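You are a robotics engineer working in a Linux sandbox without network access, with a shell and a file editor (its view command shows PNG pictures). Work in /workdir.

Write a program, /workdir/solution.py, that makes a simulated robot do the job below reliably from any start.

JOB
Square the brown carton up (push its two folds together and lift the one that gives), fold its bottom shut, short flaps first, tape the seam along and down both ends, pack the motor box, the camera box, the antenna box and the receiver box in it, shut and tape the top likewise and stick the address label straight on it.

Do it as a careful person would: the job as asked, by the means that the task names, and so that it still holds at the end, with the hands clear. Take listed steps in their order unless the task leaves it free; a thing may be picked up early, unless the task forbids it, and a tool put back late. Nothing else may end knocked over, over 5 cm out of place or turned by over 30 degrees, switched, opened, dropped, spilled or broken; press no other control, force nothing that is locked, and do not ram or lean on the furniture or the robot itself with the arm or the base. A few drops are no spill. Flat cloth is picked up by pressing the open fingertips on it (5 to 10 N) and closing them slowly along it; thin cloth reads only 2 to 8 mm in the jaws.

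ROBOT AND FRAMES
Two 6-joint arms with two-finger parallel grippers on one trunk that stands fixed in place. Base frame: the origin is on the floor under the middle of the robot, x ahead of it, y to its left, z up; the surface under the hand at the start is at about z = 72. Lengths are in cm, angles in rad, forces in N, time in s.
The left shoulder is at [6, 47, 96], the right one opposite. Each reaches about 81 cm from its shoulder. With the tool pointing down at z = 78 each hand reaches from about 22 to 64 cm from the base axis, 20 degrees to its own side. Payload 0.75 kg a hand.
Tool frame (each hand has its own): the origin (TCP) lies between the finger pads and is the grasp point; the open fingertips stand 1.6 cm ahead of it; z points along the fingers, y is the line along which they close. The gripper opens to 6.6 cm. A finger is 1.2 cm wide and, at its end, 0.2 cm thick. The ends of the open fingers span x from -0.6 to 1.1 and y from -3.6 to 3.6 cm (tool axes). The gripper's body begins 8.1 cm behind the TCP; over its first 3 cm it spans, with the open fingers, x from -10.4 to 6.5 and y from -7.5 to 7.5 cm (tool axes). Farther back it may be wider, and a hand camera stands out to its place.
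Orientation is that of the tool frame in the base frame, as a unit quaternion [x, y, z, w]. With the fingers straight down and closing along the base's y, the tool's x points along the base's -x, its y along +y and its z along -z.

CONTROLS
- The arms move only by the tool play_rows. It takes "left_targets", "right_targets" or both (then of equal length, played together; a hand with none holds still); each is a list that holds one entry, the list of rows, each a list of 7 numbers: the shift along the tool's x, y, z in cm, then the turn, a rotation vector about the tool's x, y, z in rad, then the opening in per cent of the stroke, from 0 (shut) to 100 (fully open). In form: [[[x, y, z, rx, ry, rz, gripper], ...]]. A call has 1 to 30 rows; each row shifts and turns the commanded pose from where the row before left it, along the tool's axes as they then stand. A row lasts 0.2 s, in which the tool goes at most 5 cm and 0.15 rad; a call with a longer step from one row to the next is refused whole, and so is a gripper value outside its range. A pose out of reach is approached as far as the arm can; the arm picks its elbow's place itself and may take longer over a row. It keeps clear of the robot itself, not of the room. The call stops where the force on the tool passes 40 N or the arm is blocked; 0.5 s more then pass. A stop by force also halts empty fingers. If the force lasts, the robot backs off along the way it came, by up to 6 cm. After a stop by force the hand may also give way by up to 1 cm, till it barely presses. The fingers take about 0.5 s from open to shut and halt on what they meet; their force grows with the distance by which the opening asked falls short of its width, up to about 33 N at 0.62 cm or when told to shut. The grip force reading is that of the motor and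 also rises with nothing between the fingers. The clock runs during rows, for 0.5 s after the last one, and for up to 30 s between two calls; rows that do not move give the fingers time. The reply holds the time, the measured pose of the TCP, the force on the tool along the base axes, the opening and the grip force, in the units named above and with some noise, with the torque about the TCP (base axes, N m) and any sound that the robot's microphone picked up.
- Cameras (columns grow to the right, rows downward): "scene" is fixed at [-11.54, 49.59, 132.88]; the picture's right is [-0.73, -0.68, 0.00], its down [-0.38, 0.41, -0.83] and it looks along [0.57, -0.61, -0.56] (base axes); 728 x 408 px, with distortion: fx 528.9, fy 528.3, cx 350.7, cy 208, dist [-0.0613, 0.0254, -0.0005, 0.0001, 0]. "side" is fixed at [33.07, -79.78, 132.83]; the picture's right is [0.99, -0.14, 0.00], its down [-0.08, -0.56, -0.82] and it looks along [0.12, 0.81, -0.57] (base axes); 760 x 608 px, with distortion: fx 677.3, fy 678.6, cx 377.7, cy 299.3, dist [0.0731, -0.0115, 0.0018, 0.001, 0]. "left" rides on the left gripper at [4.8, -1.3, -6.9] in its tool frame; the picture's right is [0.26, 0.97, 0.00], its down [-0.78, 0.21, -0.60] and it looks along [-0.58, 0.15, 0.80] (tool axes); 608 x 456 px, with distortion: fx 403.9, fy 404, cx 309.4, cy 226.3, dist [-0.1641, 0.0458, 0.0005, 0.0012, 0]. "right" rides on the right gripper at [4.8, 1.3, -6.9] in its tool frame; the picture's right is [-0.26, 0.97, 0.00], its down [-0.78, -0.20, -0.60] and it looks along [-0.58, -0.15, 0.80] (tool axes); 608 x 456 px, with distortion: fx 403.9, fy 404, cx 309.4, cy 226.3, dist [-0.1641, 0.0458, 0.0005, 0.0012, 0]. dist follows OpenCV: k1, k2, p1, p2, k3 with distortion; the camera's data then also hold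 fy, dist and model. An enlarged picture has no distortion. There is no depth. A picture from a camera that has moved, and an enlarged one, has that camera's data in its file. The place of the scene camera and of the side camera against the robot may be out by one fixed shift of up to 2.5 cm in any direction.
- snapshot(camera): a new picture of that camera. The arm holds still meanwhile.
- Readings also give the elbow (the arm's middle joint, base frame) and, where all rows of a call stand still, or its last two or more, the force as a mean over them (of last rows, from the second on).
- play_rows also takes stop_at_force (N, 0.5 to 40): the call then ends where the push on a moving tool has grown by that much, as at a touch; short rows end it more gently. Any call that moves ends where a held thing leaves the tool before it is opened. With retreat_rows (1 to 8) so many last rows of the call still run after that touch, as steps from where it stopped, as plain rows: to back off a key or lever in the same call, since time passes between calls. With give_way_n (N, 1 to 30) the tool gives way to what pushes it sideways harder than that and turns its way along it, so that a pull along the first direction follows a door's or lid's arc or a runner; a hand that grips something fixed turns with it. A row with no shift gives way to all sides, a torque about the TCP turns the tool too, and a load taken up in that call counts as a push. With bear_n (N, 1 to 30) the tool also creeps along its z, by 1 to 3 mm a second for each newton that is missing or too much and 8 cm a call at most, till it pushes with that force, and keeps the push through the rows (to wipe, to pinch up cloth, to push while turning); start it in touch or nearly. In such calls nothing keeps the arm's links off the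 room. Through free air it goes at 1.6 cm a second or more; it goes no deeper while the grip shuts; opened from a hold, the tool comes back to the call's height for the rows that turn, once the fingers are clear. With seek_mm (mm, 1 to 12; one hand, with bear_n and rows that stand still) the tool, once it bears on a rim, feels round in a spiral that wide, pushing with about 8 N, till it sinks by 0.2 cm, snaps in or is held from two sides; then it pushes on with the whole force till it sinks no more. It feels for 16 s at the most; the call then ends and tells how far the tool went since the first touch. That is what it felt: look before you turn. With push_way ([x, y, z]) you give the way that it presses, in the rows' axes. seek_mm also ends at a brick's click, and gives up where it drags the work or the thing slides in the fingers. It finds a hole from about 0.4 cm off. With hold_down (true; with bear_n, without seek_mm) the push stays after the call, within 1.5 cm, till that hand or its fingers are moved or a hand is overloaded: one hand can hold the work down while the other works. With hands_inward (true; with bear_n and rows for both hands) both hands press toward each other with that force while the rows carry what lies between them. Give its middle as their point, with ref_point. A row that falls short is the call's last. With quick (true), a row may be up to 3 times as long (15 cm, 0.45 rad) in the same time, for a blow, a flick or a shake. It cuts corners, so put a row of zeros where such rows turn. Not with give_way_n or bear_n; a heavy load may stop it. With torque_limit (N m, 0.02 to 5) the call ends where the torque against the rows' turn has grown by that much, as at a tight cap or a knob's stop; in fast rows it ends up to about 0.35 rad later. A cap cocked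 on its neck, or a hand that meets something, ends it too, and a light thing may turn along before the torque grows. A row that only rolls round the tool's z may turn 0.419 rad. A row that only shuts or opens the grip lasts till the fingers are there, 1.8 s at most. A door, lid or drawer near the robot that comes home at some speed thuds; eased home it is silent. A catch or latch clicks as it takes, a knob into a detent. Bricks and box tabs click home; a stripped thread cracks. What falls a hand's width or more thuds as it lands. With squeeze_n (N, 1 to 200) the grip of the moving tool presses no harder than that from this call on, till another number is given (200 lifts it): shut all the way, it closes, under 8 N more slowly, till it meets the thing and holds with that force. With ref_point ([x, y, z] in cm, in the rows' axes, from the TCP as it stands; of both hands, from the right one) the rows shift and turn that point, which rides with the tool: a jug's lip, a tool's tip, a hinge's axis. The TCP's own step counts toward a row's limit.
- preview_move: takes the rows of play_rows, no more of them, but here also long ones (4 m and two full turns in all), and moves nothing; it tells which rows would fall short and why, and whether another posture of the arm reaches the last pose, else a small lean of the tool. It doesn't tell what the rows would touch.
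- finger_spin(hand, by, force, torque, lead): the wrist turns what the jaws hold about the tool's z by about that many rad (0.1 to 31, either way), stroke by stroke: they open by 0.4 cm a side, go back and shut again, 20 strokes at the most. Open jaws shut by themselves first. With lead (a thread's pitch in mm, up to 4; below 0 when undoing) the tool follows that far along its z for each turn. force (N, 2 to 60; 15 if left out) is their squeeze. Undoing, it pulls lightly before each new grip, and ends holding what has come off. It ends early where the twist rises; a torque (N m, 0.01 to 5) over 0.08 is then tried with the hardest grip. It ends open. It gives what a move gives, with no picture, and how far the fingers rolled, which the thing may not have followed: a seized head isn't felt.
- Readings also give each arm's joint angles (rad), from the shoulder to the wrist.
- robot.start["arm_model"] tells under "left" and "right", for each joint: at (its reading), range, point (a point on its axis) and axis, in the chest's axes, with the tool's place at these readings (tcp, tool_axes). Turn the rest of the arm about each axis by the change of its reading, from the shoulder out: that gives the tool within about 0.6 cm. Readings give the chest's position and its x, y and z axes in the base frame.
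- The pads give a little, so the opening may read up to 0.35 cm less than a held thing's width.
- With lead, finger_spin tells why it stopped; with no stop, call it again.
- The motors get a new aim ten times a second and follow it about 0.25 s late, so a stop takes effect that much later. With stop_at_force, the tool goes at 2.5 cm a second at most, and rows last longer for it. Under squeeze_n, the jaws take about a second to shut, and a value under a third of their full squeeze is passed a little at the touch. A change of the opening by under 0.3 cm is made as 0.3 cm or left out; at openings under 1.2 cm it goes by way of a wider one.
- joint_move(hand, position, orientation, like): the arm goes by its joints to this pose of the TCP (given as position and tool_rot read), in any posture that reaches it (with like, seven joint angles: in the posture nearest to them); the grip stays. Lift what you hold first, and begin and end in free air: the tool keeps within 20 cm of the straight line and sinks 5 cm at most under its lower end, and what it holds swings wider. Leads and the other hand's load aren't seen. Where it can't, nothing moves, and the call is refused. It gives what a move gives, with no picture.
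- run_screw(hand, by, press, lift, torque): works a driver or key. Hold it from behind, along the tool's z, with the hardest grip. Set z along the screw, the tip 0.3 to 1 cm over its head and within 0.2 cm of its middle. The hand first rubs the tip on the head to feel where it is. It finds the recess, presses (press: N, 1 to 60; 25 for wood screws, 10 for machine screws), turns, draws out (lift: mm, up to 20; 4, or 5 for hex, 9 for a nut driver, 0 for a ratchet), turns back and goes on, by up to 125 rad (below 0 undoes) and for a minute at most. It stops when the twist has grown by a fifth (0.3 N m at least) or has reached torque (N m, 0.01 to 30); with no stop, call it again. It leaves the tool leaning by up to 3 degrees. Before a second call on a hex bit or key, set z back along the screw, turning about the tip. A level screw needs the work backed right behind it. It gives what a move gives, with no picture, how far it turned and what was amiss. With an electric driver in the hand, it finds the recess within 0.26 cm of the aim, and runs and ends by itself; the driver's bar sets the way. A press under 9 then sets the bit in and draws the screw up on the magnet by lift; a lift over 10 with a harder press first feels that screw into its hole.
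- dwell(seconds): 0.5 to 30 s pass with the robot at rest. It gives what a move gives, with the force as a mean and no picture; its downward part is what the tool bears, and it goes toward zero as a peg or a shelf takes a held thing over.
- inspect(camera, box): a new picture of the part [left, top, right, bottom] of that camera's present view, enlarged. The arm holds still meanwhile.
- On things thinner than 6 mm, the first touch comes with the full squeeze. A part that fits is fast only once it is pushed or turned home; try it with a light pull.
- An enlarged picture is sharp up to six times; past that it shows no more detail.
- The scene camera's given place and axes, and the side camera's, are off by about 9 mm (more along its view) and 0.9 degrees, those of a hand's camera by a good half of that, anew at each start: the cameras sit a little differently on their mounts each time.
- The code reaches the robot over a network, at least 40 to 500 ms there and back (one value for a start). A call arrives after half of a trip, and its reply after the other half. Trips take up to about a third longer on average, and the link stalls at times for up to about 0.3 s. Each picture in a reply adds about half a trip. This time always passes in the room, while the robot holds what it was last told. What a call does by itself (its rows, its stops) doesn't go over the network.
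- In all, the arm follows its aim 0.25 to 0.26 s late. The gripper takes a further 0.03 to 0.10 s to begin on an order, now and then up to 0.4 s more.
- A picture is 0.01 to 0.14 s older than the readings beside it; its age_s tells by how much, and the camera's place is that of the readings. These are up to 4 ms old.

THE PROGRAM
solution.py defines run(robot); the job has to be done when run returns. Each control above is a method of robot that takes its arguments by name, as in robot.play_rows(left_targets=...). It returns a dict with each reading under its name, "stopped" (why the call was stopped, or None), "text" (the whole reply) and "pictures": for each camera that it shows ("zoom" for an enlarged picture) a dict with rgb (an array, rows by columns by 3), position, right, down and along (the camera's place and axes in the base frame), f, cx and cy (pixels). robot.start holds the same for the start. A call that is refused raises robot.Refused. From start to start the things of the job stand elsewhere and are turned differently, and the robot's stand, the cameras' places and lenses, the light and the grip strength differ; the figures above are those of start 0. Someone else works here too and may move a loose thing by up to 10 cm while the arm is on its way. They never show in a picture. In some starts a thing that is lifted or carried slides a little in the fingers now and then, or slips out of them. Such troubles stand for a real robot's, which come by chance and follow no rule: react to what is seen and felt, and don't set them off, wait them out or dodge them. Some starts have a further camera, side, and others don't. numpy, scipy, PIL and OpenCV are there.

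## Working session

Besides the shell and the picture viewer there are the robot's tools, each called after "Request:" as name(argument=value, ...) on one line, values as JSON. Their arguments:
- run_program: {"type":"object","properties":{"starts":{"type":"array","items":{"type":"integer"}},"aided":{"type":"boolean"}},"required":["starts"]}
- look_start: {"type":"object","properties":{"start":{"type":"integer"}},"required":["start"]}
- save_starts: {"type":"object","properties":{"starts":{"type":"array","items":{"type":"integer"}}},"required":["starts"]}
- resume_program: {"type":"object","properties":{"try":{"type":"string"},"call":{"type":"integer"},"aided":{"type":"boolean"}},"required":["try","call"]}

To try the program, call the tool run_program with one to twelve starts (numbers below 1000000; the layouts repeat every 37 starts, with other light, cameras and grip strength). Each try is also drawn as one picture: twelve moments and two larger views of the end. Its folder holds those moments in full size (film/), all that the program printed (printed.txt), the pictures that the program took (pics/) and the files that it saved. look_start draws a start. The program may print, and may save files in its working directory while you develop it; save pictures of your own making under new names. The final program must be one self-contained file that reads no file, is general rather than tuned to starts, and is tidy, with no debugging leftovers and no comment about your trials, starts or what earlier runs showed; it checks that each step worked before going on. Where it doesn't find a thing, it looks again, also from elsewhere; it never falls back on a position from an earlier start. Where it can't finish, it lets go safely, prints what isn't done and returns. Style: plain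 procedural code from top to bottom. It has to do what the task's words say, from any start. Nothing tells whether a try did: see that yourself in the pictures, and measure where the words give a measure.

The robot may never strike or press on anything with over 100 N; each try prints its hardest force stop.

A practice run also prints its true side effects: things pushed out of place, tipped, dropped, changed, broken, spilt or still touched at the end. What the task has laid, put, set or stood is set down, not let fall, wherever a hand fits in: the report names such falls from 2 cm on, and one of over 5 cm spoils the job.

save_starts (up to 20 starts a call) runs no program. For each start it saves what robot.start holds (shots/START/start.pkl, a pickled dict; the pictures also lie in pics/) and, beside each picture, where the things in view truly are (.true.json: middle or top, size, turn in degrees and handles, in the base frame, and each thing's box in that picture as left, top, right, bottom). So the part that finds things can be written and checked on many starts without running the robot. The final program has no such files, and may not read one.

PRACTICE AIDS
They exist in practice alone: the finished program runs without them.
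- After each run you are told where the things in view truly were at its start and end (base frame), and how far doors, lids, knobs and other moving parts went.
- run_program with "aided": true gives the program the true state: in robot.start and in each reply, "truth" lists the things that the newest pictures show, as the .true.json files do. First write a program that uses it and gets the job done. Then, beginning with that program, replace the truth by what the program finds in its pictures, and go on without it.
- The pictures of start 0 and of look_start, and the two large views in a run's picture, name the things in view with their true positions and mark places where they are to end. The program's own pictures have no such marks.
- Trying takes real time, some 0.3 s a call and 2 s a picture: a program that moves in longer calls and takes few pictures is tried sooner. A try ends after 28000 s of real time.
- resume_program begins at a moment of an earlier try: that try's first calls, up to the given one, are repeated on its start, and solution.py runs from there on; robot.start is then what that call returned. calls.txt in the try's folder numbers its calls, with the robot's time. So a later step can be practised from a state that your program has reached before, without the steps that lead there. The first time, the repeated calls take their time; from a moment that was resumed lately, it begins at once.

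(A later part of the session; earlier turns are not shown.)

```bash
cd /workdir && ls && wc -l src/*.py && cat src/1_core.py
```

```text
bak
dev
pics
runs
shots
solution.py
src
start0
v
  498 src/1_core.py
  257 src/2_sight.py
  166 src/3_things.py
   74 src/4_find.py
  134 src/5_boxes.py
  194 src/6_square.py
  101 src/7_turn.py
   83 src/8_flaps.py
  117 src/9_tape.py
 1624 total
"""Put up a flat carton, tape its bottom, pack four boxes, tape its top and label it.

Lengths are in cm and forces in N. A hand's pose is (place of the fingertips, tool axes as columns).
On the carton, u runs along the seam toward the right hand and v across it, away from the robot.
"""
import itertools
import re
from functools import partial

import cv2
import numpy as np
from scipy.optimize import least_squares, minimize
from scipy.spatial import cKDTree
from scipy.spatial.transform import Rotation

HANDS = ("left", "right")
OTHER = {"left": "right", "right": "left"}
SIDE = {"left": -1.0, "right": 1.0}
X, Y, Z = np.eye(3)
NONE = np.zeros(3)

TABLE = 72.0
DECK, DECK_FRONT = 83.3, 20.0
OPEN, TIP = 6.6, 1.6
UPPER_ARM, FOREARM, HAND_LENGTH, KINK = 30.58, 30.0, 21.58, 0.1962
LOWEST = np.array([-1.5, -1.815, 0.035, -3.054, -1.833, -3.054])
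HIGHEST = np.array([1.8, 1.222, 3.107, 3.054, 2.199, 3.054])
STIFFNESS = np.array([66, 250, 290, 25, 100, 5]) * 100.0
FRICTION = np.array([0.0015, 0.0115, 0.0095, 0.004, 0.005, 0.003])
FLANGE = np.array([[0.0, 0, 1], [0, 1, 0], [-1, 0, 0]])
REST = np.array([0.25, -0.35, 1.9, 0.0, 1.3, 0.25])

LINK = {}    # the robot and its last reply
ARM = {}     # for each hand: its aim, its calibration and what it holds
WORLD = {}   # for each thing: the blocks (middle, axes, half sizes) that the arms keep clear of
JOB = {}     # where the things were last seen and how far the work has got


class Trouble(Exception):
    """A step did not go as planned."""


# ---------------------------------------------------------------- geometry

def vec(*values):
    return np.array(values, float)


def unit(v):
    return v / np.linalg.norm(v)


def norm(v):
    return float(np.linalg.norm(v))


def sin(degrees):
    return np.sin(np.radians(degrees))


def cos(degrees):
    return np.cos(np.radians(degrees))


def heading(degrees):
    return vec(cos(degrees), sin(degrees), 0)


def bearing(v):
    return float(np.degrees(np.arctan2(v[1], v[0])))


def wrap(degrees, period=360):
    return (degrees + period / 2) % period - period / 2


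def turn(axis, degrees):
    return cv2.Rodrigues(unit(axis) * np.radians(degrees))[0]


def turn_of(axes):
    return Rotation.from_matrix(axes).as_rotvec()


def frame(along, closing):
    """Tool axes with the fingers pointing `along` and closing about the way of `closing`."""
    z = unit(along)
    y = unit(closing - z * (closing @ z))
    return np.column_stack([np.cross(y, z), y, z])


def block(middle, axes, size):
    return np.asarray(middle, float), axes, np.asarray(size, float) / 2


def corners(part):
    middle, axes, half = part
    return middle + (np.array(list(itertools.product((-1, 1), repeat=3))) * half) @ axes.T


def skin(low, high, step=1.3):
    """Points on the faces of an upright block."""
    lines = [np.linspace(a, b, int((b - a) / step) + 2) for a, b in zip(low, high)]
    points = np.stack(np.meshgrid(*lines), -1).reshape(-1, 3)
    return points[(np.isclose(points, low) | np.isclose(points, high)).any(1)]


def distance(points, part):
    middle, axes, half = part
    beyond = np.abs((points - middle) @ axes) - half
    return np.linalg.norm(np.maximum(beyond, 0), axis=-1) + np.minimum(beyond.max(-1), 0)


# ---------------------------------------------------------------- the arms

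def shoulder(hand):
    return vec(6, -47 * SIDE[hand], 96)


def about(axis, angle):
    return cv2.Rodrigues(axis * angle)[0]


def chain(hand, q):
    """The fingertips, the tool's axes, and a point and the axis of each joint."""
    s, base = SIDE[hand], shoulder(hand)
    waist = about(Z, s * q[0])
    elbow = base + waist @ about(Y, q[1] + KINK) @ Z * UPPER_ARM
    forearm = waist @ about(Y, q[1] + q[2] - np.pi / 2)
    wrist = elbow + FOREARM * forearm[:, 0]
    rolled = forearm @ about(X, s * q[3])
    flange = rolled @ about(Y, q[4]) @ about(X, s * q[5])
    points = np.array([base, base, elbow, wrist, wrist, wrist])
    axes = np.array([s * Z, waist[:, 1], waist[:, 1], s * forearm[:, 0], rolled[:, 1], s * flange[:, 0]])
    return wrist + HAND_LENGTH * flange[:, 0], flange @ FLANGE, points, axes


def forward(hand, q):
    return chain(hand, q)[:2]


def levers(hand, q, point=NONE):
    """How a point of the tool moves and how the tool turns with each joint."""
    tip, tool, points, axes = chain(hand, q)
    return np.cross(axes, tip + tool @ point - points).T, axes.T


def inverse(hand, tip, tool, near=None):
    """Joint angles for a pose, or None where it lies out of reach or past a joint's limit."""
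    s = SIDE[hand]
    wrist = tip - HAND_LENGTH * tool[:, 2] - shoulder(hand)
    reach, radius = norm(wrist), np.hypot(wrist[0], wrist[1])
    if not 10 < reach < UPPER_ARM + FOREARM - 0.4:
        return None
    waist = np.arctan2(wrist[1], wrist[0])
    lift = np.arctan2(radius, wrist[2]) - np.arccos((UPPER_ARM**2 + reach**2 - FOREARM**2) / (2 * UPPER_ARM * reach))
    dip = np.arctan2(UPPER_ARM * np.cos(lift) - wrist[2], radius - UPPER_ARM * np.sin(lift))
    m = (about(Z, waist) @ about(Y, dip)).T @ tool @ FLANGE.T
    q = vec(s * waist, lift - KINK, dip - lift + KINK + np.pi / 2, s * np.arctan2(m[1, 0], -m[2, 0]),
            np.arccos(np.clip(m[0, 0], -1, 1)), s * np.arctan2(m[0, 1], m[0, 2]))
    jumps = near is not None and np.abs(q - near).max() > 1.2
    return None if jumps or (q < LOWEST + 0.05).any() or (q > HIGHEST - 0.05).any() else q


def ease(hand, q):
    """How far a posture stays from the limits of reach, of the joints and of a straight wrist."""
    stretch = UPPER_ARM + FOREARM - norm(chain(hand, q)[2][3] - shoulder(hand))
    return min((q - LOWEST).min(), (HIGHEST - q).min(), q[4] - 0.1, stretch / 10)


def effort(q0, q1):
    return norm((q1 - q0) * (1, 1, 1, 0.4, 0.4, 0.25))


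def read_pose(hand):
    reply = LINK["reply"]
    tool = Rotation.from_quat(reply[hand + "_tool_rot"]).as_matrix()
    return np.array(reply[hand + "_position"]) + TIP * tool[:, 2], tool


def read_joints(hand):
    return np.array(LINK["reply"][hand + "_joint angles"])[[0, 1, 3, 4, 5, 6]]


def joints(hand):
    return read_joints(hand) + ARM[hand]["offset"]


def pose(hand):
    return forward(hand, joints(hand))


def aim(hand):
    return forward(hand, ARM[hand]["q"])


def width(hand):
    return LINK["reply"][hand + "_width"]


def lag(hand):
    return ARM[hand]["q"] - joints(hand)


def connect(robot):
    LINK.update(robot=robot, reply=robot.start, heard=[])
    WORLD["table"] = [block((0, 0, TABLE - 20), np.eye(3), (400, 400, 40))]
    WORLD["deck"] = [block((DECK_FRONT - 25, 0, DECK - 10), np.eye(3), (50, 130, 20))]
    for hand in HANDS:
        ARM[hand] = dict(offset=np.zeros(6), mount=np.zeros(6), bias=np.zeros(6), friction=FRICTION.copy(), trails=[],
                         opening=min(width(hand), OPEN), load=None, point=NONE)
        anchor(hand)


def anchor(hand):
    """After a stop the robot takes the measured pose for its aim; follow suit."""
    ARM[hand].update(sent=read_pose(hand), q=joints(hand), way=np.zeros(6), trim=np.zeros(6), push=NONE)


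# ---------------------------------------------------------------- keeping clear

def hand_shape(hand, opening):
    """The convex parts of a hand as points in the tool's axes, from the fingertips."""
    fingers = [np.array([(x * min(0.55 + 0.33 * d, 2.9), s * (opening / 2 + y), -d)
                         for d in np.arange(0, 9.4, 0.77) for x in (-1, 0, 1) for y in (0.05 * d, min(0.2 + 0.4 * d, 2.55))])
               for s in (-1, 1)]
    lens = 1.3 * SIDE[hand]
    return fingers + [skin((-2, -7.5, -11.9), (2, 7.5, -9.3), 1.6), skin((3.5, lens - 1.2, -10.6), (6.5, lens + 1.2, -8.9)),
                      skin((-12, -2.3, -15.6), (-6.5, 2.3, -10.9), 1.9), skin((-4.3, -3, -23), (2, 3, -11), 2.5)]


SHAPES = {}
LIMB = skin((-2.5, -2.8, -3), (2.5, 2.8, 30), 3)


def body(hand, q, opening):
    """The convex parts of an arm, with what it holds, as points in the base frame."""
    key = hand, round(opening * 4) / 4
    if key not in SHAPES:
        SHAPES[key] = hand_shape(*key)
    tip, tool, points, axes = chain(hand, q)
    load = ARM[hand]["load"]
    parts = [tip + part @ tool.T for part in SHAPES[key]] + [points[2] + LIMB @ frame(points[3] - points[2], axes[1]).T]
    return parts if load is None else parts + [tip + load @ tool.T]


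def gap(points, but=()):
    """The least distance from points to the table, the robot's deck and the things, but for those named."""
    parts = [part for name, parts in WORLD.items() if name not in but for part in parts]
    return min(distance(points, part).min() for part in parts)


def room(hand, q, opening, but=()):
    return gap(np.vstack(body(hand, q, opening)), but)


def above(tip, tool, rise):
    """A pose on the way out from a pose: half upward, half backward."""
    return tip + rise * unit(Z - tool[:, 2]), tool


def clearance(hand, poses, opening, but):
    """The least room that a hand has in some poses; far below zero where it cannot take one of them."""
    qs = [inverse(hand, tip, tool) for tip, tool in poses]
    if any(q is None or ease(hand, q) < 0.06 for q in qs) or np.abs(np.diff(qs, axis=0)).max(initial=0) > 1:
        return -99.0
    if min(part[:, 2].min() for part in body(hand, qs[0], opening)[2:]) < TABLE + 0.7:
        return -99.0
    return min(room(hand, q, opening, (*but, "table")) for q in qs)


def apart(qs, openings):
    left, right = (np.vstack(body(hand, qs[hand], openings[hand])) for hand in HANDS)
    return min(cKDTree(left).query(right, distance_upper_bound=9)[0].min(), 9)


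def between(hand, q0, q1, step=4.4, swing=0.13):
    """Postures on the way from q0 to q1, with no more than one row between any two."""
    count = 1
    while True:
        qs = [q0 + (q1 - q0) * k / count for k in range(count + 1)]
        poses = [forward(hand, q) for q in qs]
        worst = max(max(norm(a[0] - b[0]) / step, norm(a[1] - b[1]) / 1.414 / swing) for a, b in zip(poses, poses[1:]))
        if worst <= 1:
            return qs[1:]
        count = int(count * worst) + 1


def detours(hand, q):
    """Postures that lie above a posture, or back from it."""
    tip, tool = forward(hand, q)
    home = unit((shoulder(hand) - tip) * (1, 1, 0))
    shifts = [7 * Z, 5 * Z - 6 * tool[:, 2], 14 * Z, 12 * Z + 10 * home, 22 * Z + 8 * home]
    found = [inverse(hand, tip + shift, tool, q) for shift in shifts]
    return [q] + [other for other in found if other is not None]


def route(hand, goal, opening, around=None):
    """A free way from the present aim to a posture; `around` is where the other arm stands, if it counts."""
    start, other = ARM[hand]["q"], OTHER[hand]
    wide = max(opening, ARM[hand]["opening"])

    def clearance(q):
        gap = 9 if around is None else apart({hand: q, other: around[0]}, {hand: wide, other: around[1]})
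        return min(room(hand, q, wide), gap - 1)

    ends = [(forward(hand, q)[0], clearance(q) - 0.4) for q in (start, goal)]
    legs = {}

    def free(q):
        tip = forward(hand, q)[0]
        return clearance(q) >= min([2.2] + [gap + 0.2 * norm(tip - place) for place, gap in ends])

    def leg(a, b):
        key = a.tobytes(), b.tobytes()
        if key not in legs:
            qs = between(hand, a, b) if norm(a - b) > 1e-6 else []
            legs[key] = qs if all(free(q) for q in qs[1::2] + qs[::2]) else None
        return legs[key]

    ways = []
    for a, b in itertools.product(detours(hand, start), detours(hand, goal)):
        high = (a + b) / 2 - vec(0, 0.45, 0.1, 0, 0, 0)
        ways += [[start, a, b, goal], [start, a, high, b, goal], [start, a, REST, b, goal]]
    for way in sorted(ways, key=lambda way: sum(map(effort, way, way[1:]))):
        if all(leg(a, b) is not None for a, b in zip(way, way[1:])):
            return [q for a, b in zip(way, way[1:]) for q in leg(a, b)] or [goal]
    return None


# ---------------------------------------------------------------- moving

def row(hand, q, opening, push):
    """The next row of play_rows, led ahead by the joints' friction and by the force that is wanted."""
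    arm = ARM[hand]
    arm["way"] = np.clip(arm["way"] + (q - arm["q"]) / 0.002, -1, 1)
    lead = arm["bias"] + arm["trim"] + arm["friction"] * arm["way"] + levers(hand, q, arm["point"])[0].T @ push / STIFFNESS
    tip, tool = forward(hand, q - arm["offset"] + lead)
    was_tip, was_tool = arm["sent"]
    shift = was_tool.T @ (tip - TIP * tool[:, 2] - was_tip + TIP * was_tool[:, 2])
    swing = turn_of(was_tool.T @ tool)
    share = min(1, 4.95 / max(norm(shift), 1e-6), 0.149 / max(norm(swing), 1e-6))
    tool = was_tool @ cv2.Rodrigues(share * swing)[0]
    tip = was_tip - TIP * was_tool[:, 2] + was_tool @ shift * share + TIP * tool[:, 2]
    arm.update(q=q, opening=opening, push=push, sent=(tip, tool))
    return [float(x) for x in (*share * shift, *share * swing, np.clip(opening / OPEN, 0, 1) * 100)]


def play(tracks):
    """Play lists of (joint angles, opening, force) for one or both hands."""
    count = max(len(track) for track in tracks.values())
    tracks = {hand: tracks.get(hand) or [(ARM[hand]["q"], ARM[hand]["opening"], ARM[hand]["push"])] for hand in HANDS}
    done = repeats = 0
    while done < count:
        steps = range(done, min(done + 30, count))
        rows = {hand + "_targets": [[row(hand, *track[min(k, len(track) - 1)]) for k in steps]] for hand, track in tracks.items()}
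        reply = LINK["reply"] = LINK["robot"].play_rows(**rows)
        LINK["heard"] += [line for line in reply["text"].split("\n") if line.startswith("heard")]
        short = [hand for hand in HANDS if any(key.startswith(hand + " hand out of reach") for key in reply)]
        for hand in HANDS if reply["stopped"] else short:
            anchor(hand)
        if short:
            raise Trouble(f"the {short[0]} hand fell short of its way")
        if not reply["stopped"]:
            done += len(steps)
            continue
        carrying = any(ARM[hand]["load"] is not None and hand in reply["stopped"] for hand in HANDS)
        at = re.search(r"row (\d+)", reply["stopped"])
        repeats += 1
        if "held thing" not in reply["stopped"] or carrying or not at or repeats > 5:
            raise Trouble(reply["stopped"])
        done += int(at[1]) - 1


def straight(hand, q, targets, counts):
    """Rows along straight lines through targets (tip, tool, opening, force), or None where one is out of reach."""
    track = []
    for (tip0, tool0, _, push0), (tip1, tool1, opening, push1), count in zip(targets, targets[1:], counts):
        swing = turn_of(tool0.T @ tool1)
        for k in np.arange(1, count + 1) / count:
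            q = inverse(hand, tip0 + (tip1 - tip0) * k, tool0 @ cv2.Rodrigues(swing * k)[0], q)
            if q is None:
                return None
            track.append((q, opening, push0 + (push1 - push0) * k))
    return track


def at(tip=None, tool=None, opening=None, push=None):
    """A target; what is left out stays as it is."""
    return tip, tool, opening, push


def move(*stages, speed=3.0, swing=0.11):
    """Go straight through stages, each a target for one or both hands, at so many cm and rad a row."""
    hands = [hand for hand in HANDS if any(hand in stage for stage in stages)]
    targets = {hand: [(*aim(hand), ARM[hand]["opening"], ARM[hand]["push"])] for hand in hands}
    counts = []
    for stage in stages:
        most = 0
        for hand in hands:
            old = targets[hand][-1]
            new = tuple(was if wanted is None else wanted for was, wanted in zip(old, stage.get(hand, at())))
            targets[hand].append(new)
            most = max(most, norm(new[0] - old[0]) / speed, norm(turn_of(old[1].T @ new[1])) / swing, norm(new[3] - old[3]) / 3)
        counts.append(int(most) + 1)
    tracks = {hand: straight(hand, ARM[hand]["q"], targets[hand], counts) for hand in hands}
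    if any(track is None for track in tracks.values()):
        raise Trouble("a straight move leaves the arm's reach")
    play(tracks)


def go(hand, *target, speed=3.0, swing=0.11, **named):
    move({hand: at(*target, **named)}, speed=speed, swing=swing)


def shift(hand, by, **named):
    go(hand, aim(hand)[0] + by, **named)


def grip(hand, opening, rows=3):
    move(*[{hand: at(opening=opening)}] * rows)


def learn(hand):
    """Update the model of how far each joint trails its command, from a move in free air."""
    arm = ARM[hand]
    trail = lag(hand) + arm["bias"] + arm["friction"] * arm["way"]
    arm["trails"] = arm["trails"][-39:] + [(arm["way"].copy(), trail)]
    ways, trails = (np.array(column) for column in zip(*arm["trails"]))
    for j in range(6):
        good = (np.abs(ways[:, j]) > 0.99) & (np.abs(trails[:, j]) < 0.06)
        terms = np.vstack([np.column_stack([np.ones(good.sum()), ways[good, j]]), 0.8 * np.eye(2)])
        bias, friction = np.linalg.lstsq(terms, np.r_[trails[good, j], 0, 0.8 * FRICTION[j]], rcond=None)[0]
        arm["bias"][j], arm["friction"][j] = bias, max(friction, 0.4 * FRICTION[j])


def travel(goals):
    """Bring hands through free air to postures; goals maps a hand to (joint angles, opening)."""
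    if any(q is None for q, _ in goals.values()):
        raise Trouble("a pose is out of reach")
    now = {hand: (ARM[hand]["q"], ARM[hand]["opening"]) for hand in HANDS}
    plans = []
    if len(goals) == 2:
        ways = {hand: route(hand, *goals[hand]) for hand in HANDS}
        if all(ways.values()):
            need = min([3.5] + [apart(*({hand: end[hand][i] for hand in HANDS} for i in (0, 1))) - 0.5 for end in (now, goals)])
            openings = {hand: goals[hand][1] for hand in HANDS}
            steps = range(max(len(way) for way in ways.values()))
            if all(apart({hand: way[min(k, len(way) - 1)] for hand, way in ways.items()}, openings) >= need for k in steps):
                plans = [ways]
    for order in itertools.permutations(goals):
        if not plans:
            places = dict(now)
            for hand in order:
                plans.append({hand: route(hand, *goals[hand], places[OTHER[hand]])})
                places[hand] = goals[hand]
            plans = plans if all(way for plan in plans for way in plan.values()) else []
    if not plans:
        raise Trouble("no free way for the arms")
    for ways in plans:
        tracks = {}
        for hand, way in ways.items():
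            ARM[hand]["trim"] = np.zeros(6)
            before = way[-2] if len(way) > 1 else ARM[hand]["q"]
            tracks[hand] = [(q, goals[hand][1], NONE) for q in way[:-1] + [0.3 * before + 0.7 * way[-1], way[-1]]]
        play(tracks)
        for hand in ways:
            if norm(pose(hand)[0] - aim(hand)[0]) > 4:
                anchor(hand)
                raise Trouble(f"the {hand} hand did not get where it was sent")
            if ARM[hand]["load"] is None:
                learn(hand)


def reach(targets):
    """Travel to targets (tip, tool, opening)."""
    travel({hand: (inverse(hand, tip, tool), ARM[hand]["opening"] if opening is None else opening)
            for hand, (tip, tool, opening, _) in targets.items()})


def settle(*hands, within=0.2):
    """In free air, trim the commands till the hands stand where they are meant to."""
    for _ in range(3):
        tracks = {}
        for hand in hands:
            arm, error = ARM[hand], lag(hand)
            reaches = levers(hand, arm["q"], arm["point"])[0]
            if norm(reaches @ error) > within or np.abs(error).max() > 0.025:
                matters = (np.linalg.norm(reaches, axis=0) * np.abs(error) > within / 3) | (np.abs(error) > 0.012)
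                arm["trim"] = np.clip(arm["trim"] + 0.85 * error * matters, -0.07, 0.07)
                back = matters & (error * arm["way"] < 0)
                arm["way"] = np.where(back, 0.6 * np.sign(error), arm["way"])
                tracks[hand] = [(arm["q"], arm["opening"], arm["push"])]
        if not tracks:
            return
        play(tracks)
```

```bash
cd /workdir && cat src/8_flaps.py src/9_tape.py dev/m5.py dev/harness.py
```

```text
# ---------------------------------------------------------------- the flaps

def flap_axes(outward, angle):
    """The way along a flap from its hinge and the normal of its outer face."""
    return Z * cos(angle) - outward * sin(angle), outward * cos(angle) + Z * sin(angle)


def spring(stiffness, angle, lever):
    """The force with which a flap that is folded for the first time pushes back."""
    return stiffness * np.radians(0.425 * abs(angle) + 5.4) / lever


def short_flap_stage(middle, u, angle, off=0.0, rise=0.0):
    """Each hand's inner finger on a short flap; past the level, the outer finger closes on the wall and pinches the fold."""
    v, stage = np.cross(Z, u), {}
    opening = OPEN if angle <= 90 else np.clip(4.8 * sin(angle) - 0.3 * cos(angle) + np.interp(angle, (100, 125), (1.6, 0.3)), 1.2, OPEN)
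    force = spring(50, angle, 4.8) if angle > -5 and not off else 0
    for hand in HANDS:
        along, normal = flap_axes(SIDE[hand] * u, angle)
        tip = middle + SIDE[hand] * (11.2 + opening / 2) * u + 3.5 * v + (5.25 + rise) * Z + 4.8 * along + (0.3 + off) * normal
        stage[hand] = at(tip, frame(v * sin(25) - Z * cos(25), -u), opening, -force * (normal if angle < 90 else Z * sin(angle)))
    return stage


def fold_short_flaps():
    """Fold both short flaps right in, so that they spring back to about level."""
    middle, u = centre_carton(*FLAPS)
    stage = partial(short_flap_stage, middle, u)
    reach(stage(-20, 2, 2))
    move(stage(-20, 1))
    settle(*HANDS)
    move(*[stage(angle) for angle in range(-17, 169, 5)], *[{hand: at(*target[:2], 0, NONE) for hand, target in stage(175).items()}] * 4); show('pinch'); spy(); angles()
    move(*[{hand: at(opening=4.6, push=NONE) for hand in HANDS}] * 3)
    move(stage(100, 1), stage(60, 3), stage(60, 3, 8), speed=1.5)
    set_carton(left=95, right=95)


def far_flap_target(top, u, angle, off=0.0):
    """The right hand's shut fingertips on the far flap; `top` is a point of the seam."""
    v = np.cross(Z, u)
    along, normal = flap_axes(v, angle)
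    tip = top + 7.65 * v + np.interp(angle, (-30, 0), (5.8, 4.8)) * along + (0.3 + off) * normal
    force = spring(26, angle, 4.8) if angle > 0 and not off else 0
    return at(tip, frame(-0.47 * u - 0.1 * v - 0.88 * Z, -u), 0, -force * normal)


def near_flap_target(top, u, angle, opening, aside=0.0, push=NONE):
    """The left hand astride the near flap; `aside` is how far the middle of the hand stands toward the seam."""
    v = np.cross(Z, u)
    along, _ = flap_axes(-v, angle)
    return at(top - (7.65 - aside) * v + np.interp(angle, (-30, 0, 90), (6, 5, 4.35)) * along, frame(u - Z, -v), opening, push)


def lift_off(hand, by):
    tip = aim(hand)[0]
    move({hand: at(tip + 0.5 * Z, push=NONE)}, {hand: at(tip + by)}, speed=2)


def shut_long_flaps(top, u):
    """Fold each long flap while the other hand holds the carton; in the end the left hand's open fingers hold both down."""
    v, near, far = np.cross(Z, u), JOB["carton"]["near"], min(JOB["carton"]["far"], 30) - 5
    left, right = top - 2 * u, top + 0.5 * u
    hold, start = near_flap_target(left, u, near, OPEN), far_flap_target(right, u, far, 1.5)
    reach({"left": at(*above(*hold[:2], 8), OPEN), "right": at(*above(start[0] + 2 * Z, start[1], 4), 0)})
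    move({"left": hold, "right": start}, speed=1.5)
    settle(*HANDS, within=0.3)
    move(*[{"left": near_flap_target(left, u, min(near, 0) * k, OPEN * k)} for k in (0.8, 0.6, 0.4, 0.2, 0, 0)])
    spy(); angles(); show('grip')
    targets = [far_flap_target(right, u, angle) for angle in np.linspace(far, 90, 16)]
    move(*[{"right": target, "left": at(push=-(target[3] @ v) * v)} for target in targets], {"right": at(push=-9 * Z)})
    spy(); angles(); show('far')
    move(*[{"left": near_flap_target(left, u, 0, OPEN * k, k)} for k in (0.3, 0.6, 1)])
    left = top - 8 * u
    move({"left": near_flap_target(left, u, 0, OPEN, 1.5)}, speed=2)
    move(*[{"left": near_flap_target(left, u, angle, OPEN, 3.1 + 0.2 * sin(angle), -spring(26, angle, 4.6) * flap_axes(-v, angle)[1])}
           for angle in np.linspace(0, 90, 16)], {"left": at(left + 0.2 * Z, push=-15 * Z)})
    spy(); angles(); show('near')
    lift_off("right", 8 * Z + 5 * u)
    set_carton(near=90, far=90)
    if not -1.3 < (pose("left")[0] - top)[2] < 1.2:
        raise Trouble("the long flaps do not lie flat")


# ---------------------------------------------------------------- taping

GRASP, NOSE, ROLLER = vec(-6.8, -1.6, -0.5), vec(15.4, -1.6, -2.4), vec(14.4, -5.05, 0)


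def locate_gun():
    middle = JOB["gun"][0]
    return locate("tape gun", lambda views, radius: find_gun(views, middle, radius), ["right"], middle, 36)


def gun_arc(place, angle, share=1.0):
    """The hand on the handle while the gun stands on its nose at an angle; the gun swivels between the pads."""
    origin, axes = place[0], turn(Z, place[1])
    tool = axes @ turn(Y, -np.interp(angle, (0, 80), (0, 35))) @ frame(-Z, Y)
    return origin + axes @ (NOSE + share * turn(Y, angle) @ (GRASP - NOSE)), tool


def hung_gun(swivel, slide):
    """The gun's origin and axes in the tool's axes; at a swivel of 0 it is in line with the fingers."""
    axes = turn(Y, swivel) @ np.column_stack([Z, Y, -X])
    return -axes @ (GRASP + slide * X), axes


def note_gun(swivel, slide):
    origin, axes = hung_gun(swivel, slide)
    load = np.vstack([middle + skin(-half, half, 2) @ axes.T for middle, _, half in gun_parts(origin, axes)])
    ARM["right"].update(load=load, point=origin + axes @ ROLLER)
    JOB["hung"] = swivel, slide


def take_gun():
    """Take the gun by its handle and lift it till it hangs from the fingers."""
    views = locate_gun()
    tip, tool = gun_arc(JOB["gun"], 0)
    reach({"right": at(tip + 7 * Z, tool, 4.5)})
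    seen = JOB["gun"][0]
    if not find_gun(views + [picture("right")], seen, 3) or norm(JOB["gun"][0] - seen) > 1.2:
        raise Trouble("the tape gun is no longer where it was")
    tip, tool = gun_arc(JOB["gun"], 0)
    go("right", tip + 3.5 * Z, tool)
    settle("right")
    go("right", tip, speed=1.2)
    grip("right", 0, 4)
    check_gun()
    note_gun(-6, 0)
    del WORLD["gun"]
    move(*[{"right": at(*gun_arc(JOB["gun"], angle))} for angle in range(10, 81, 10)], speed=1.5)
    tip, tool = aim("right")
    go("right", tip + 6 * Z - 8 * heading(JOB["gun"][1]), speed=1.5)
    go("right", tool=frame(-Z, tool[:, 1]))
    check_gun()


def measure_gun():
    """See by its roll of tape how the gun hangs between the fingers."""
    check_gun()
    ARM["right"]["load"] = None
    view, (tip, tool) = picture("right"), pose("right")
    view["hidden"] |= cv2.resize(cv2.dilate((tint(view, "red") > 0).astype(np.uint8), np.ones((3, 3), np.uint8)), view["hidden"].shape[::-1]) > 0

    def model(swivel, slide):
        origin, axes = hung_gun(swivel, slide)
        return gun_layers(tip + tool @ origin, tool @ axes)[1:]

    hung, quality = fit([view], model, [(-9, 0), (0, 0)], (3, 0.5))
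    print('   hung', hung, quality)
    note_gun(hung[0] if quality > 0.5 else -6, 0)
    if quality <= 0.5:
        raise Trouble("the tape gun does not hang as it should")


def check_gun():
    if not 1.5 < width("right") < 3:
        raise Trouble("the right hand does not hold the tape gun")


def lay_gun_down():
    """Stand the gun on its nose where it came from and lower its handle."""
    home = JOB["gun home"]
    tip, tool = gun_arc(home, 85)
    back = -heading(home[1])
    reach({"right": at(tip + 6 * Z + 8 * back, frame(-Z, tool[:, 1]))})
    move({"right": at(tip + 3 * Z, tool)}, speed=1.5)
    move(*[{"right": at(*gun_arc(home, angle, 0.985))} for angle in (85, 75, 60, 45, 30, 15, 0)], speed=1.3)
    ARM["right"].update(load=None, point=NONE)
    grip("right", 4.5)
    shift("right", 8 * Z)
    JOB["gun"], WORLD["gun"] = home, gun_parts(home[0], turn(Z, home[1]))


def roller_pose(point, u, lean):
    """The right hand's pose that puts the middle of the roller at a point, with the gun leaning along u."""
    axes = turn(np.cross(Z, u), lean) @ np.column_stack([-Z, -u, np.cross(Z, u)])
    tool = axes @ hung_gun(*JOB["hung"])[1].T
    return point - tool @ ARM["right"]["point"], tool


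def run_tape(top, u):
    """Roll tape from the middle of the seam over the right end and down it, and cut it off."""
    def roller(along, rise, lean, push=NONE):
        return {"right": at(*roller_pose(top + along * u + rise * Z, u, lean), push=push)}

    reach(roller(24, 5, 10)); see('beside')
    measure_gun()
    move(roller(6, 5, 25), roller(-2, 3, 25))
    settle("right"); see('above')
    move(*[roller(-2, 0.6, 25, -4 * Z)] * 2, speed=0.5); see('down')
    tip, tool = pose("right")
    note_gun(JOB["hung"][0], ((top - tip - tool @ ARM["right"]["point"])[2] + 1.2) / cos(25)); print('  slide',JOB['hung'])
    move(roller(-2, 1.2, 25, -7 * Z))
    move(roller(11.3, 1.2, 33, -7 * Z), speed=0.8); see('edge')
    normals = [(angle, u * sin(angle) + Z * cos(angle)) for angle in range(15, 91, 15)]
    move(*[roller(11.3 + 1.2 * sin(angle), 1.2 * cos(angle), 33 + 0.37 * angle, -6 * normal) for angle, normal in normals], speed=1.2, swing=0.06); see('corner')
    move(roller(12.5, -6, 66, -6 * u), speed=0.6); see('tab')
    move(*[roller(12.5 + out, -6, lean, -3 * u) for out, lean in ((0, 50), (0.05, 40), (0.5, 30))], speed=1.2, swing=0.06); see('lean')
    move(roller(22, -6, 30), speed=0.8); see('off')
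    move(roller(22, 3, 20))
def main(robot):
    restore(robot,'070_start0/ck_stood.pkl'); JOB['gun home']=JOB['gun']
    fold_short_flaps(); checkpoint('shorts')
    middle,u=centre_carton(*FLAPS); top=middle+5.5*Z
    shut_long_flaps(top,u); checkpoint('held')
    if abs(wrap(DEV['T']['brown carton']['yaw']+90))>12: return
    take_gun(); see('hung'); checkpoint('gun')
    run_tape(top,u); checkpoint('cut')
    lift_off('left',5*Z); spy(); angles()
    lay_gun_down(); see('laid'); checkpoint('laid')
    tapes(); swap_ends(); centre_carton(); checkpoint('turned')


# ================= development harness
import pickle, time, traceback
np.set_printoptions(precision=2,suppress=True,linewidth=200)
DEV=dict(T={},n=0,views=[],fresh={},t0=time.time())
def _note(r):
    DEV['fresh']={t['name']:t for t in r.get('truth') or []}
    for n,t in DEV['fresh'].items(): DEV['T'][n]=dict(t,at=r.get('time_s',LINK.get('reply',{}).get('time_s',0)))
class Spy:
    def __init__(s,robot): s.robot=robot; s.start=robot.start; s.Refused=robot.Refused; _note(robot.start)
    def __getattr__(s,name):
        f=getattr(s.robot,name)
        def g(**k):
            DEV['n']+=1; r=f(**k); _note(r)
            for l in r.get('text','').split('\n'):
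                if l.startswith('heard'): print('     ',r.get('time_s'),l[:90])
            if r.get('stopped'): print('     ',r['time_s'],'STOP',r['stopped'])
            return r
        return g
_picture=picture
def picture(hand):
    v=_picture(hand)
    d={k:x for k,x in v.items() if k in('hand','lens','read','eye','axes','arms')}
    d.update(jpg=cv2.imencode('.png',v['rgb'])[1],hid=np.packbits(v['hidden']),truth=dict(DEV['T']),fresh=list(DEV['fresh']),t=LINK['reply']['time_s'],n=DEV['n'],
             q={h:read_joints(h) for h in HANDS},w={h:width(h) for h in HANDS},ARM={h:dict(ARM[h]) for h in HANDS},WORLD=dict(WORLD),tag=DEV.get('tag'),job={k:x for k,x in JOB.items()})
    pickle.dump(d,open('view_%04d.pkl'%DEV['n'],'wb'))
    return v
def checkpoint(name):
    pickle.dump(dict(ARM=ARM,WORLD=WORLD,JOB=JOB,reply={k:v for k,v in LINK['reply'].items() if k!='pictures'},n=DEV['n'],T=DEV['T']),open(f'ck_{name}.pkl','wb'))
    print(f'CHECKPOINT {name} call {DEV["n"]} t={LINK["reply"]["time_s"]} real={time.time()-DEV["t0"]:.0f}')
def restore(robot,path):
    c=pickle.load(open('/workdir/runs/'+path,'rb')); ARM.update(c['ARM']); WORLD.update(c['WORLD']); JOB.update(c['JOB']); DEV.update(n=c['n'],T=c['T'])
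    LINK.update(robot=Spy(robot),reply=c['reply'],heard=[]); k=JOB.get('carton',{})
    if 'short' in k: k.update(left=k['short'],right=k.pop('short'),near=k['long'],far=k.pop('long'))
def show(tag,*hs):
    r=LINK['reply']
    for h in hs or HANDS:
        p=pose(h)[0]; print(f"   {tag} t={r['time_s']} {h[0]} p={p.round(1)} p-aim={p-aim(h)[0]} lag={(lag(h)*1000).round().astype(int)} F={np.round(r[h+'_contact_force'])} w={width(h)}")
def spy(cam='scene'):
    LINK['robot'].snapshot(camera=cam)
def angles():
    T=DEV['T']; ab={'left':'L','right':'R','front':'F','back':'B','bottom':'b','top':'t','wall':'W','flap':''}; now=LINK['reply']['time_s']
    c=T.get('brown carton',{})
    print('   carton',c.get('centre'),c.get('yaw'),c.get('tilt'),' '.join(''.join(ab[w] for w in n.split()[2:])+('=%g' if t['at']>=now-0.5 else '~%g')%t['now'] for n,t in sorted(T.items()) if 'now' in t and n.startswith('brown')))
def now(): return LINK['reply']['time_s']
def _watch(fn,key,truth,period,off=lambda t:0,dyaw=0):
    f=globals()[fn]
    def g(*a):
        t0=time.process_time(); ok=f(*a); k=key or a[0]; t=DEV['T'].get(truth or k)
        if not ok: print('    ',now(),fn,k,'NOT FOUND q=%.2f'%DEV.get('q',9))
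        elif t: print('    ',now(),k,'err',(JOB[k][0]-t['centre']-off(t))[:2].round(1),'yaw %.1f'%wrap(JOB[k][1]-t['yaw']-dyaw,90 if k=='motor box' else period),'q=%.2f'%DEV.get('q',9),'cpu %.1f'%(time.process_time()-t0),'' if (truth or k) in DEV['fresh'] else '(old)')
        return ok
    globals()[fn]=g
_fit=fit
def fit(*a,**k):
    r=_fit(*a,**k); DEV['q']=r[1]; return r
_watch('find_box',None,None,180); _watch('find_flat_carton','flat carton','brown carton',360,lambda t:7.6*heading(t['yaw']))
_watch('find_label','label','address label',360,dyaw=90); _watch('find_gun','gun','red tape gun',360)
_fc=find_carton
def find_carton(*a):
    t0=time.process_time(); ok=_fc(*a); c=JOB['carton']; t=DEV['T'].get('brown carton'); m,ax=carton_frame(c); e=''
    if t and 'brown carton' in DEV['fresh']:
        fronts=[m+sg*(BREADTH/2-0.18)*(ax@heading(c['shear'])) for sg in(1,-1)]; e=min((f-t['centre'] for f in fronts),key=norm).round(1); e=f"err {e} yaw {wrap(c['yaw']-t['yaw'],180):.1f}"
    print('    ',now(),'carton','' if ok else 'NOT FOUND',' '.join('%s %.1f'%(k,c[k]) for k in('x','y','yaw')),*('%s%.0f'%(k[0].upper(),c[k]) for k in a[0]),e,'q=%.2f cpu %.1f'%(DEV['q'],time.process_time()-t0)); return ok
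def run(robot):
    try: main(robot)
    except Exception: traceback.print_exc(file=__import__('sys').stdout)
    print('END t',LINK['reply']['time_s'],'calls',DEV['n'],'real %.0f'%(time.time()-DEV['t0']))
if __import__('os').getcwd()=='/tmp/mock':
    def locate(name,find,hands,point,far,line=None):
        postures={hand: ARM[hand]["q"] if hand in hands or ARM[hand]["load"] is not None else REST for hand in HANDS}
        for hand in hands:
            q,eye=viewpoint(hand,point,far,postures[OTHER[hand]],[],line)
            if q is None: print('MOCK: no viewpoint',name,hand)
            else: postures[hand]=q
        travel({hand: (q, OPEN) for hand, q in postures.items() if ARM[hand]["load"] is None})
        if name=='carton' and JOB.get('carton',{}).get('shear',0)>80: set_carton(shear=90)
        return []
    def settle(*a,**k): pass
    def learn(hand): pass
    def spy(cam=0): pass
    def angles(): pass
    def check_hold(*a): pass
def true_carton():
    t=DEV['T']['brown carton']; c=JOB['carton']; m,ax=carton_frame(c); yaw=c['yaw']+wrap(t['yaw']-c['yaw'],180); u=heading(yaw); v=np.cross(Z,u)
    return min((np.array(t['centre'])+sg*7.65*v for sg in(1,-1)),key=lambda p:norm(p-m)),u,v
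def see(tag):
    spy(); t=DEV['T']['red tape gun']; c=np.array(t['centre']); d=c-t['handles'][0]; M,u,v=true_carton(); tip,tool=pose('right')
    if 'hung' in JOB and ARM['right']['load'] is not None:
        w=-tool[:,0]; w=unit(w*(1,1,0)); e=np.cross(w,Z); lean=np.degrees(np.arctan2(-d@e,-d[2]))-10.6; P=c+turn(w,lean)@(-14.4*Z+5.05*e)+w*(d@w)*14.4/8.55
        r=P-M-5.5*Z; print('  %s t=%s roller uvz'%(tag,now()),vec(r@u,r@v,r[2]).round(1),'lean %.0f'%lean,'in tool',((P-tip)@tool).round(1),'model',ARM['right']['point'].round(1),'swivel %.1f'%np.degrees(np.arcsin(d@w/8.55)),'F',np.round(LINK['reply']['right_contact_force']),'w',width('right'),'M',M.round(1),'%.0f'%bearing(u),'' if 'red tape gun' in DEV['fresh'] else 'OLD')
    else: print('  ',tag,'gun',t['centre'],t['yaw'],t.get('tilt'))
def tapes():
    for n,t in DEV['T'].items():
        if 'tape' in n and n!='red tape gun': print('   TAPE',{k:x for k,x in t.items() if k!='box'})
if __import__('os').getcwd()=='/tmp/mock':
    def find_gun(*a): return True
    def find_box(*a): return True
    def find_label(*a): return True
    def picture(h): return None
    def measure_gun(): note_gun(-9,0)
    def check_gun(): pass
    def see(t): pass
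```

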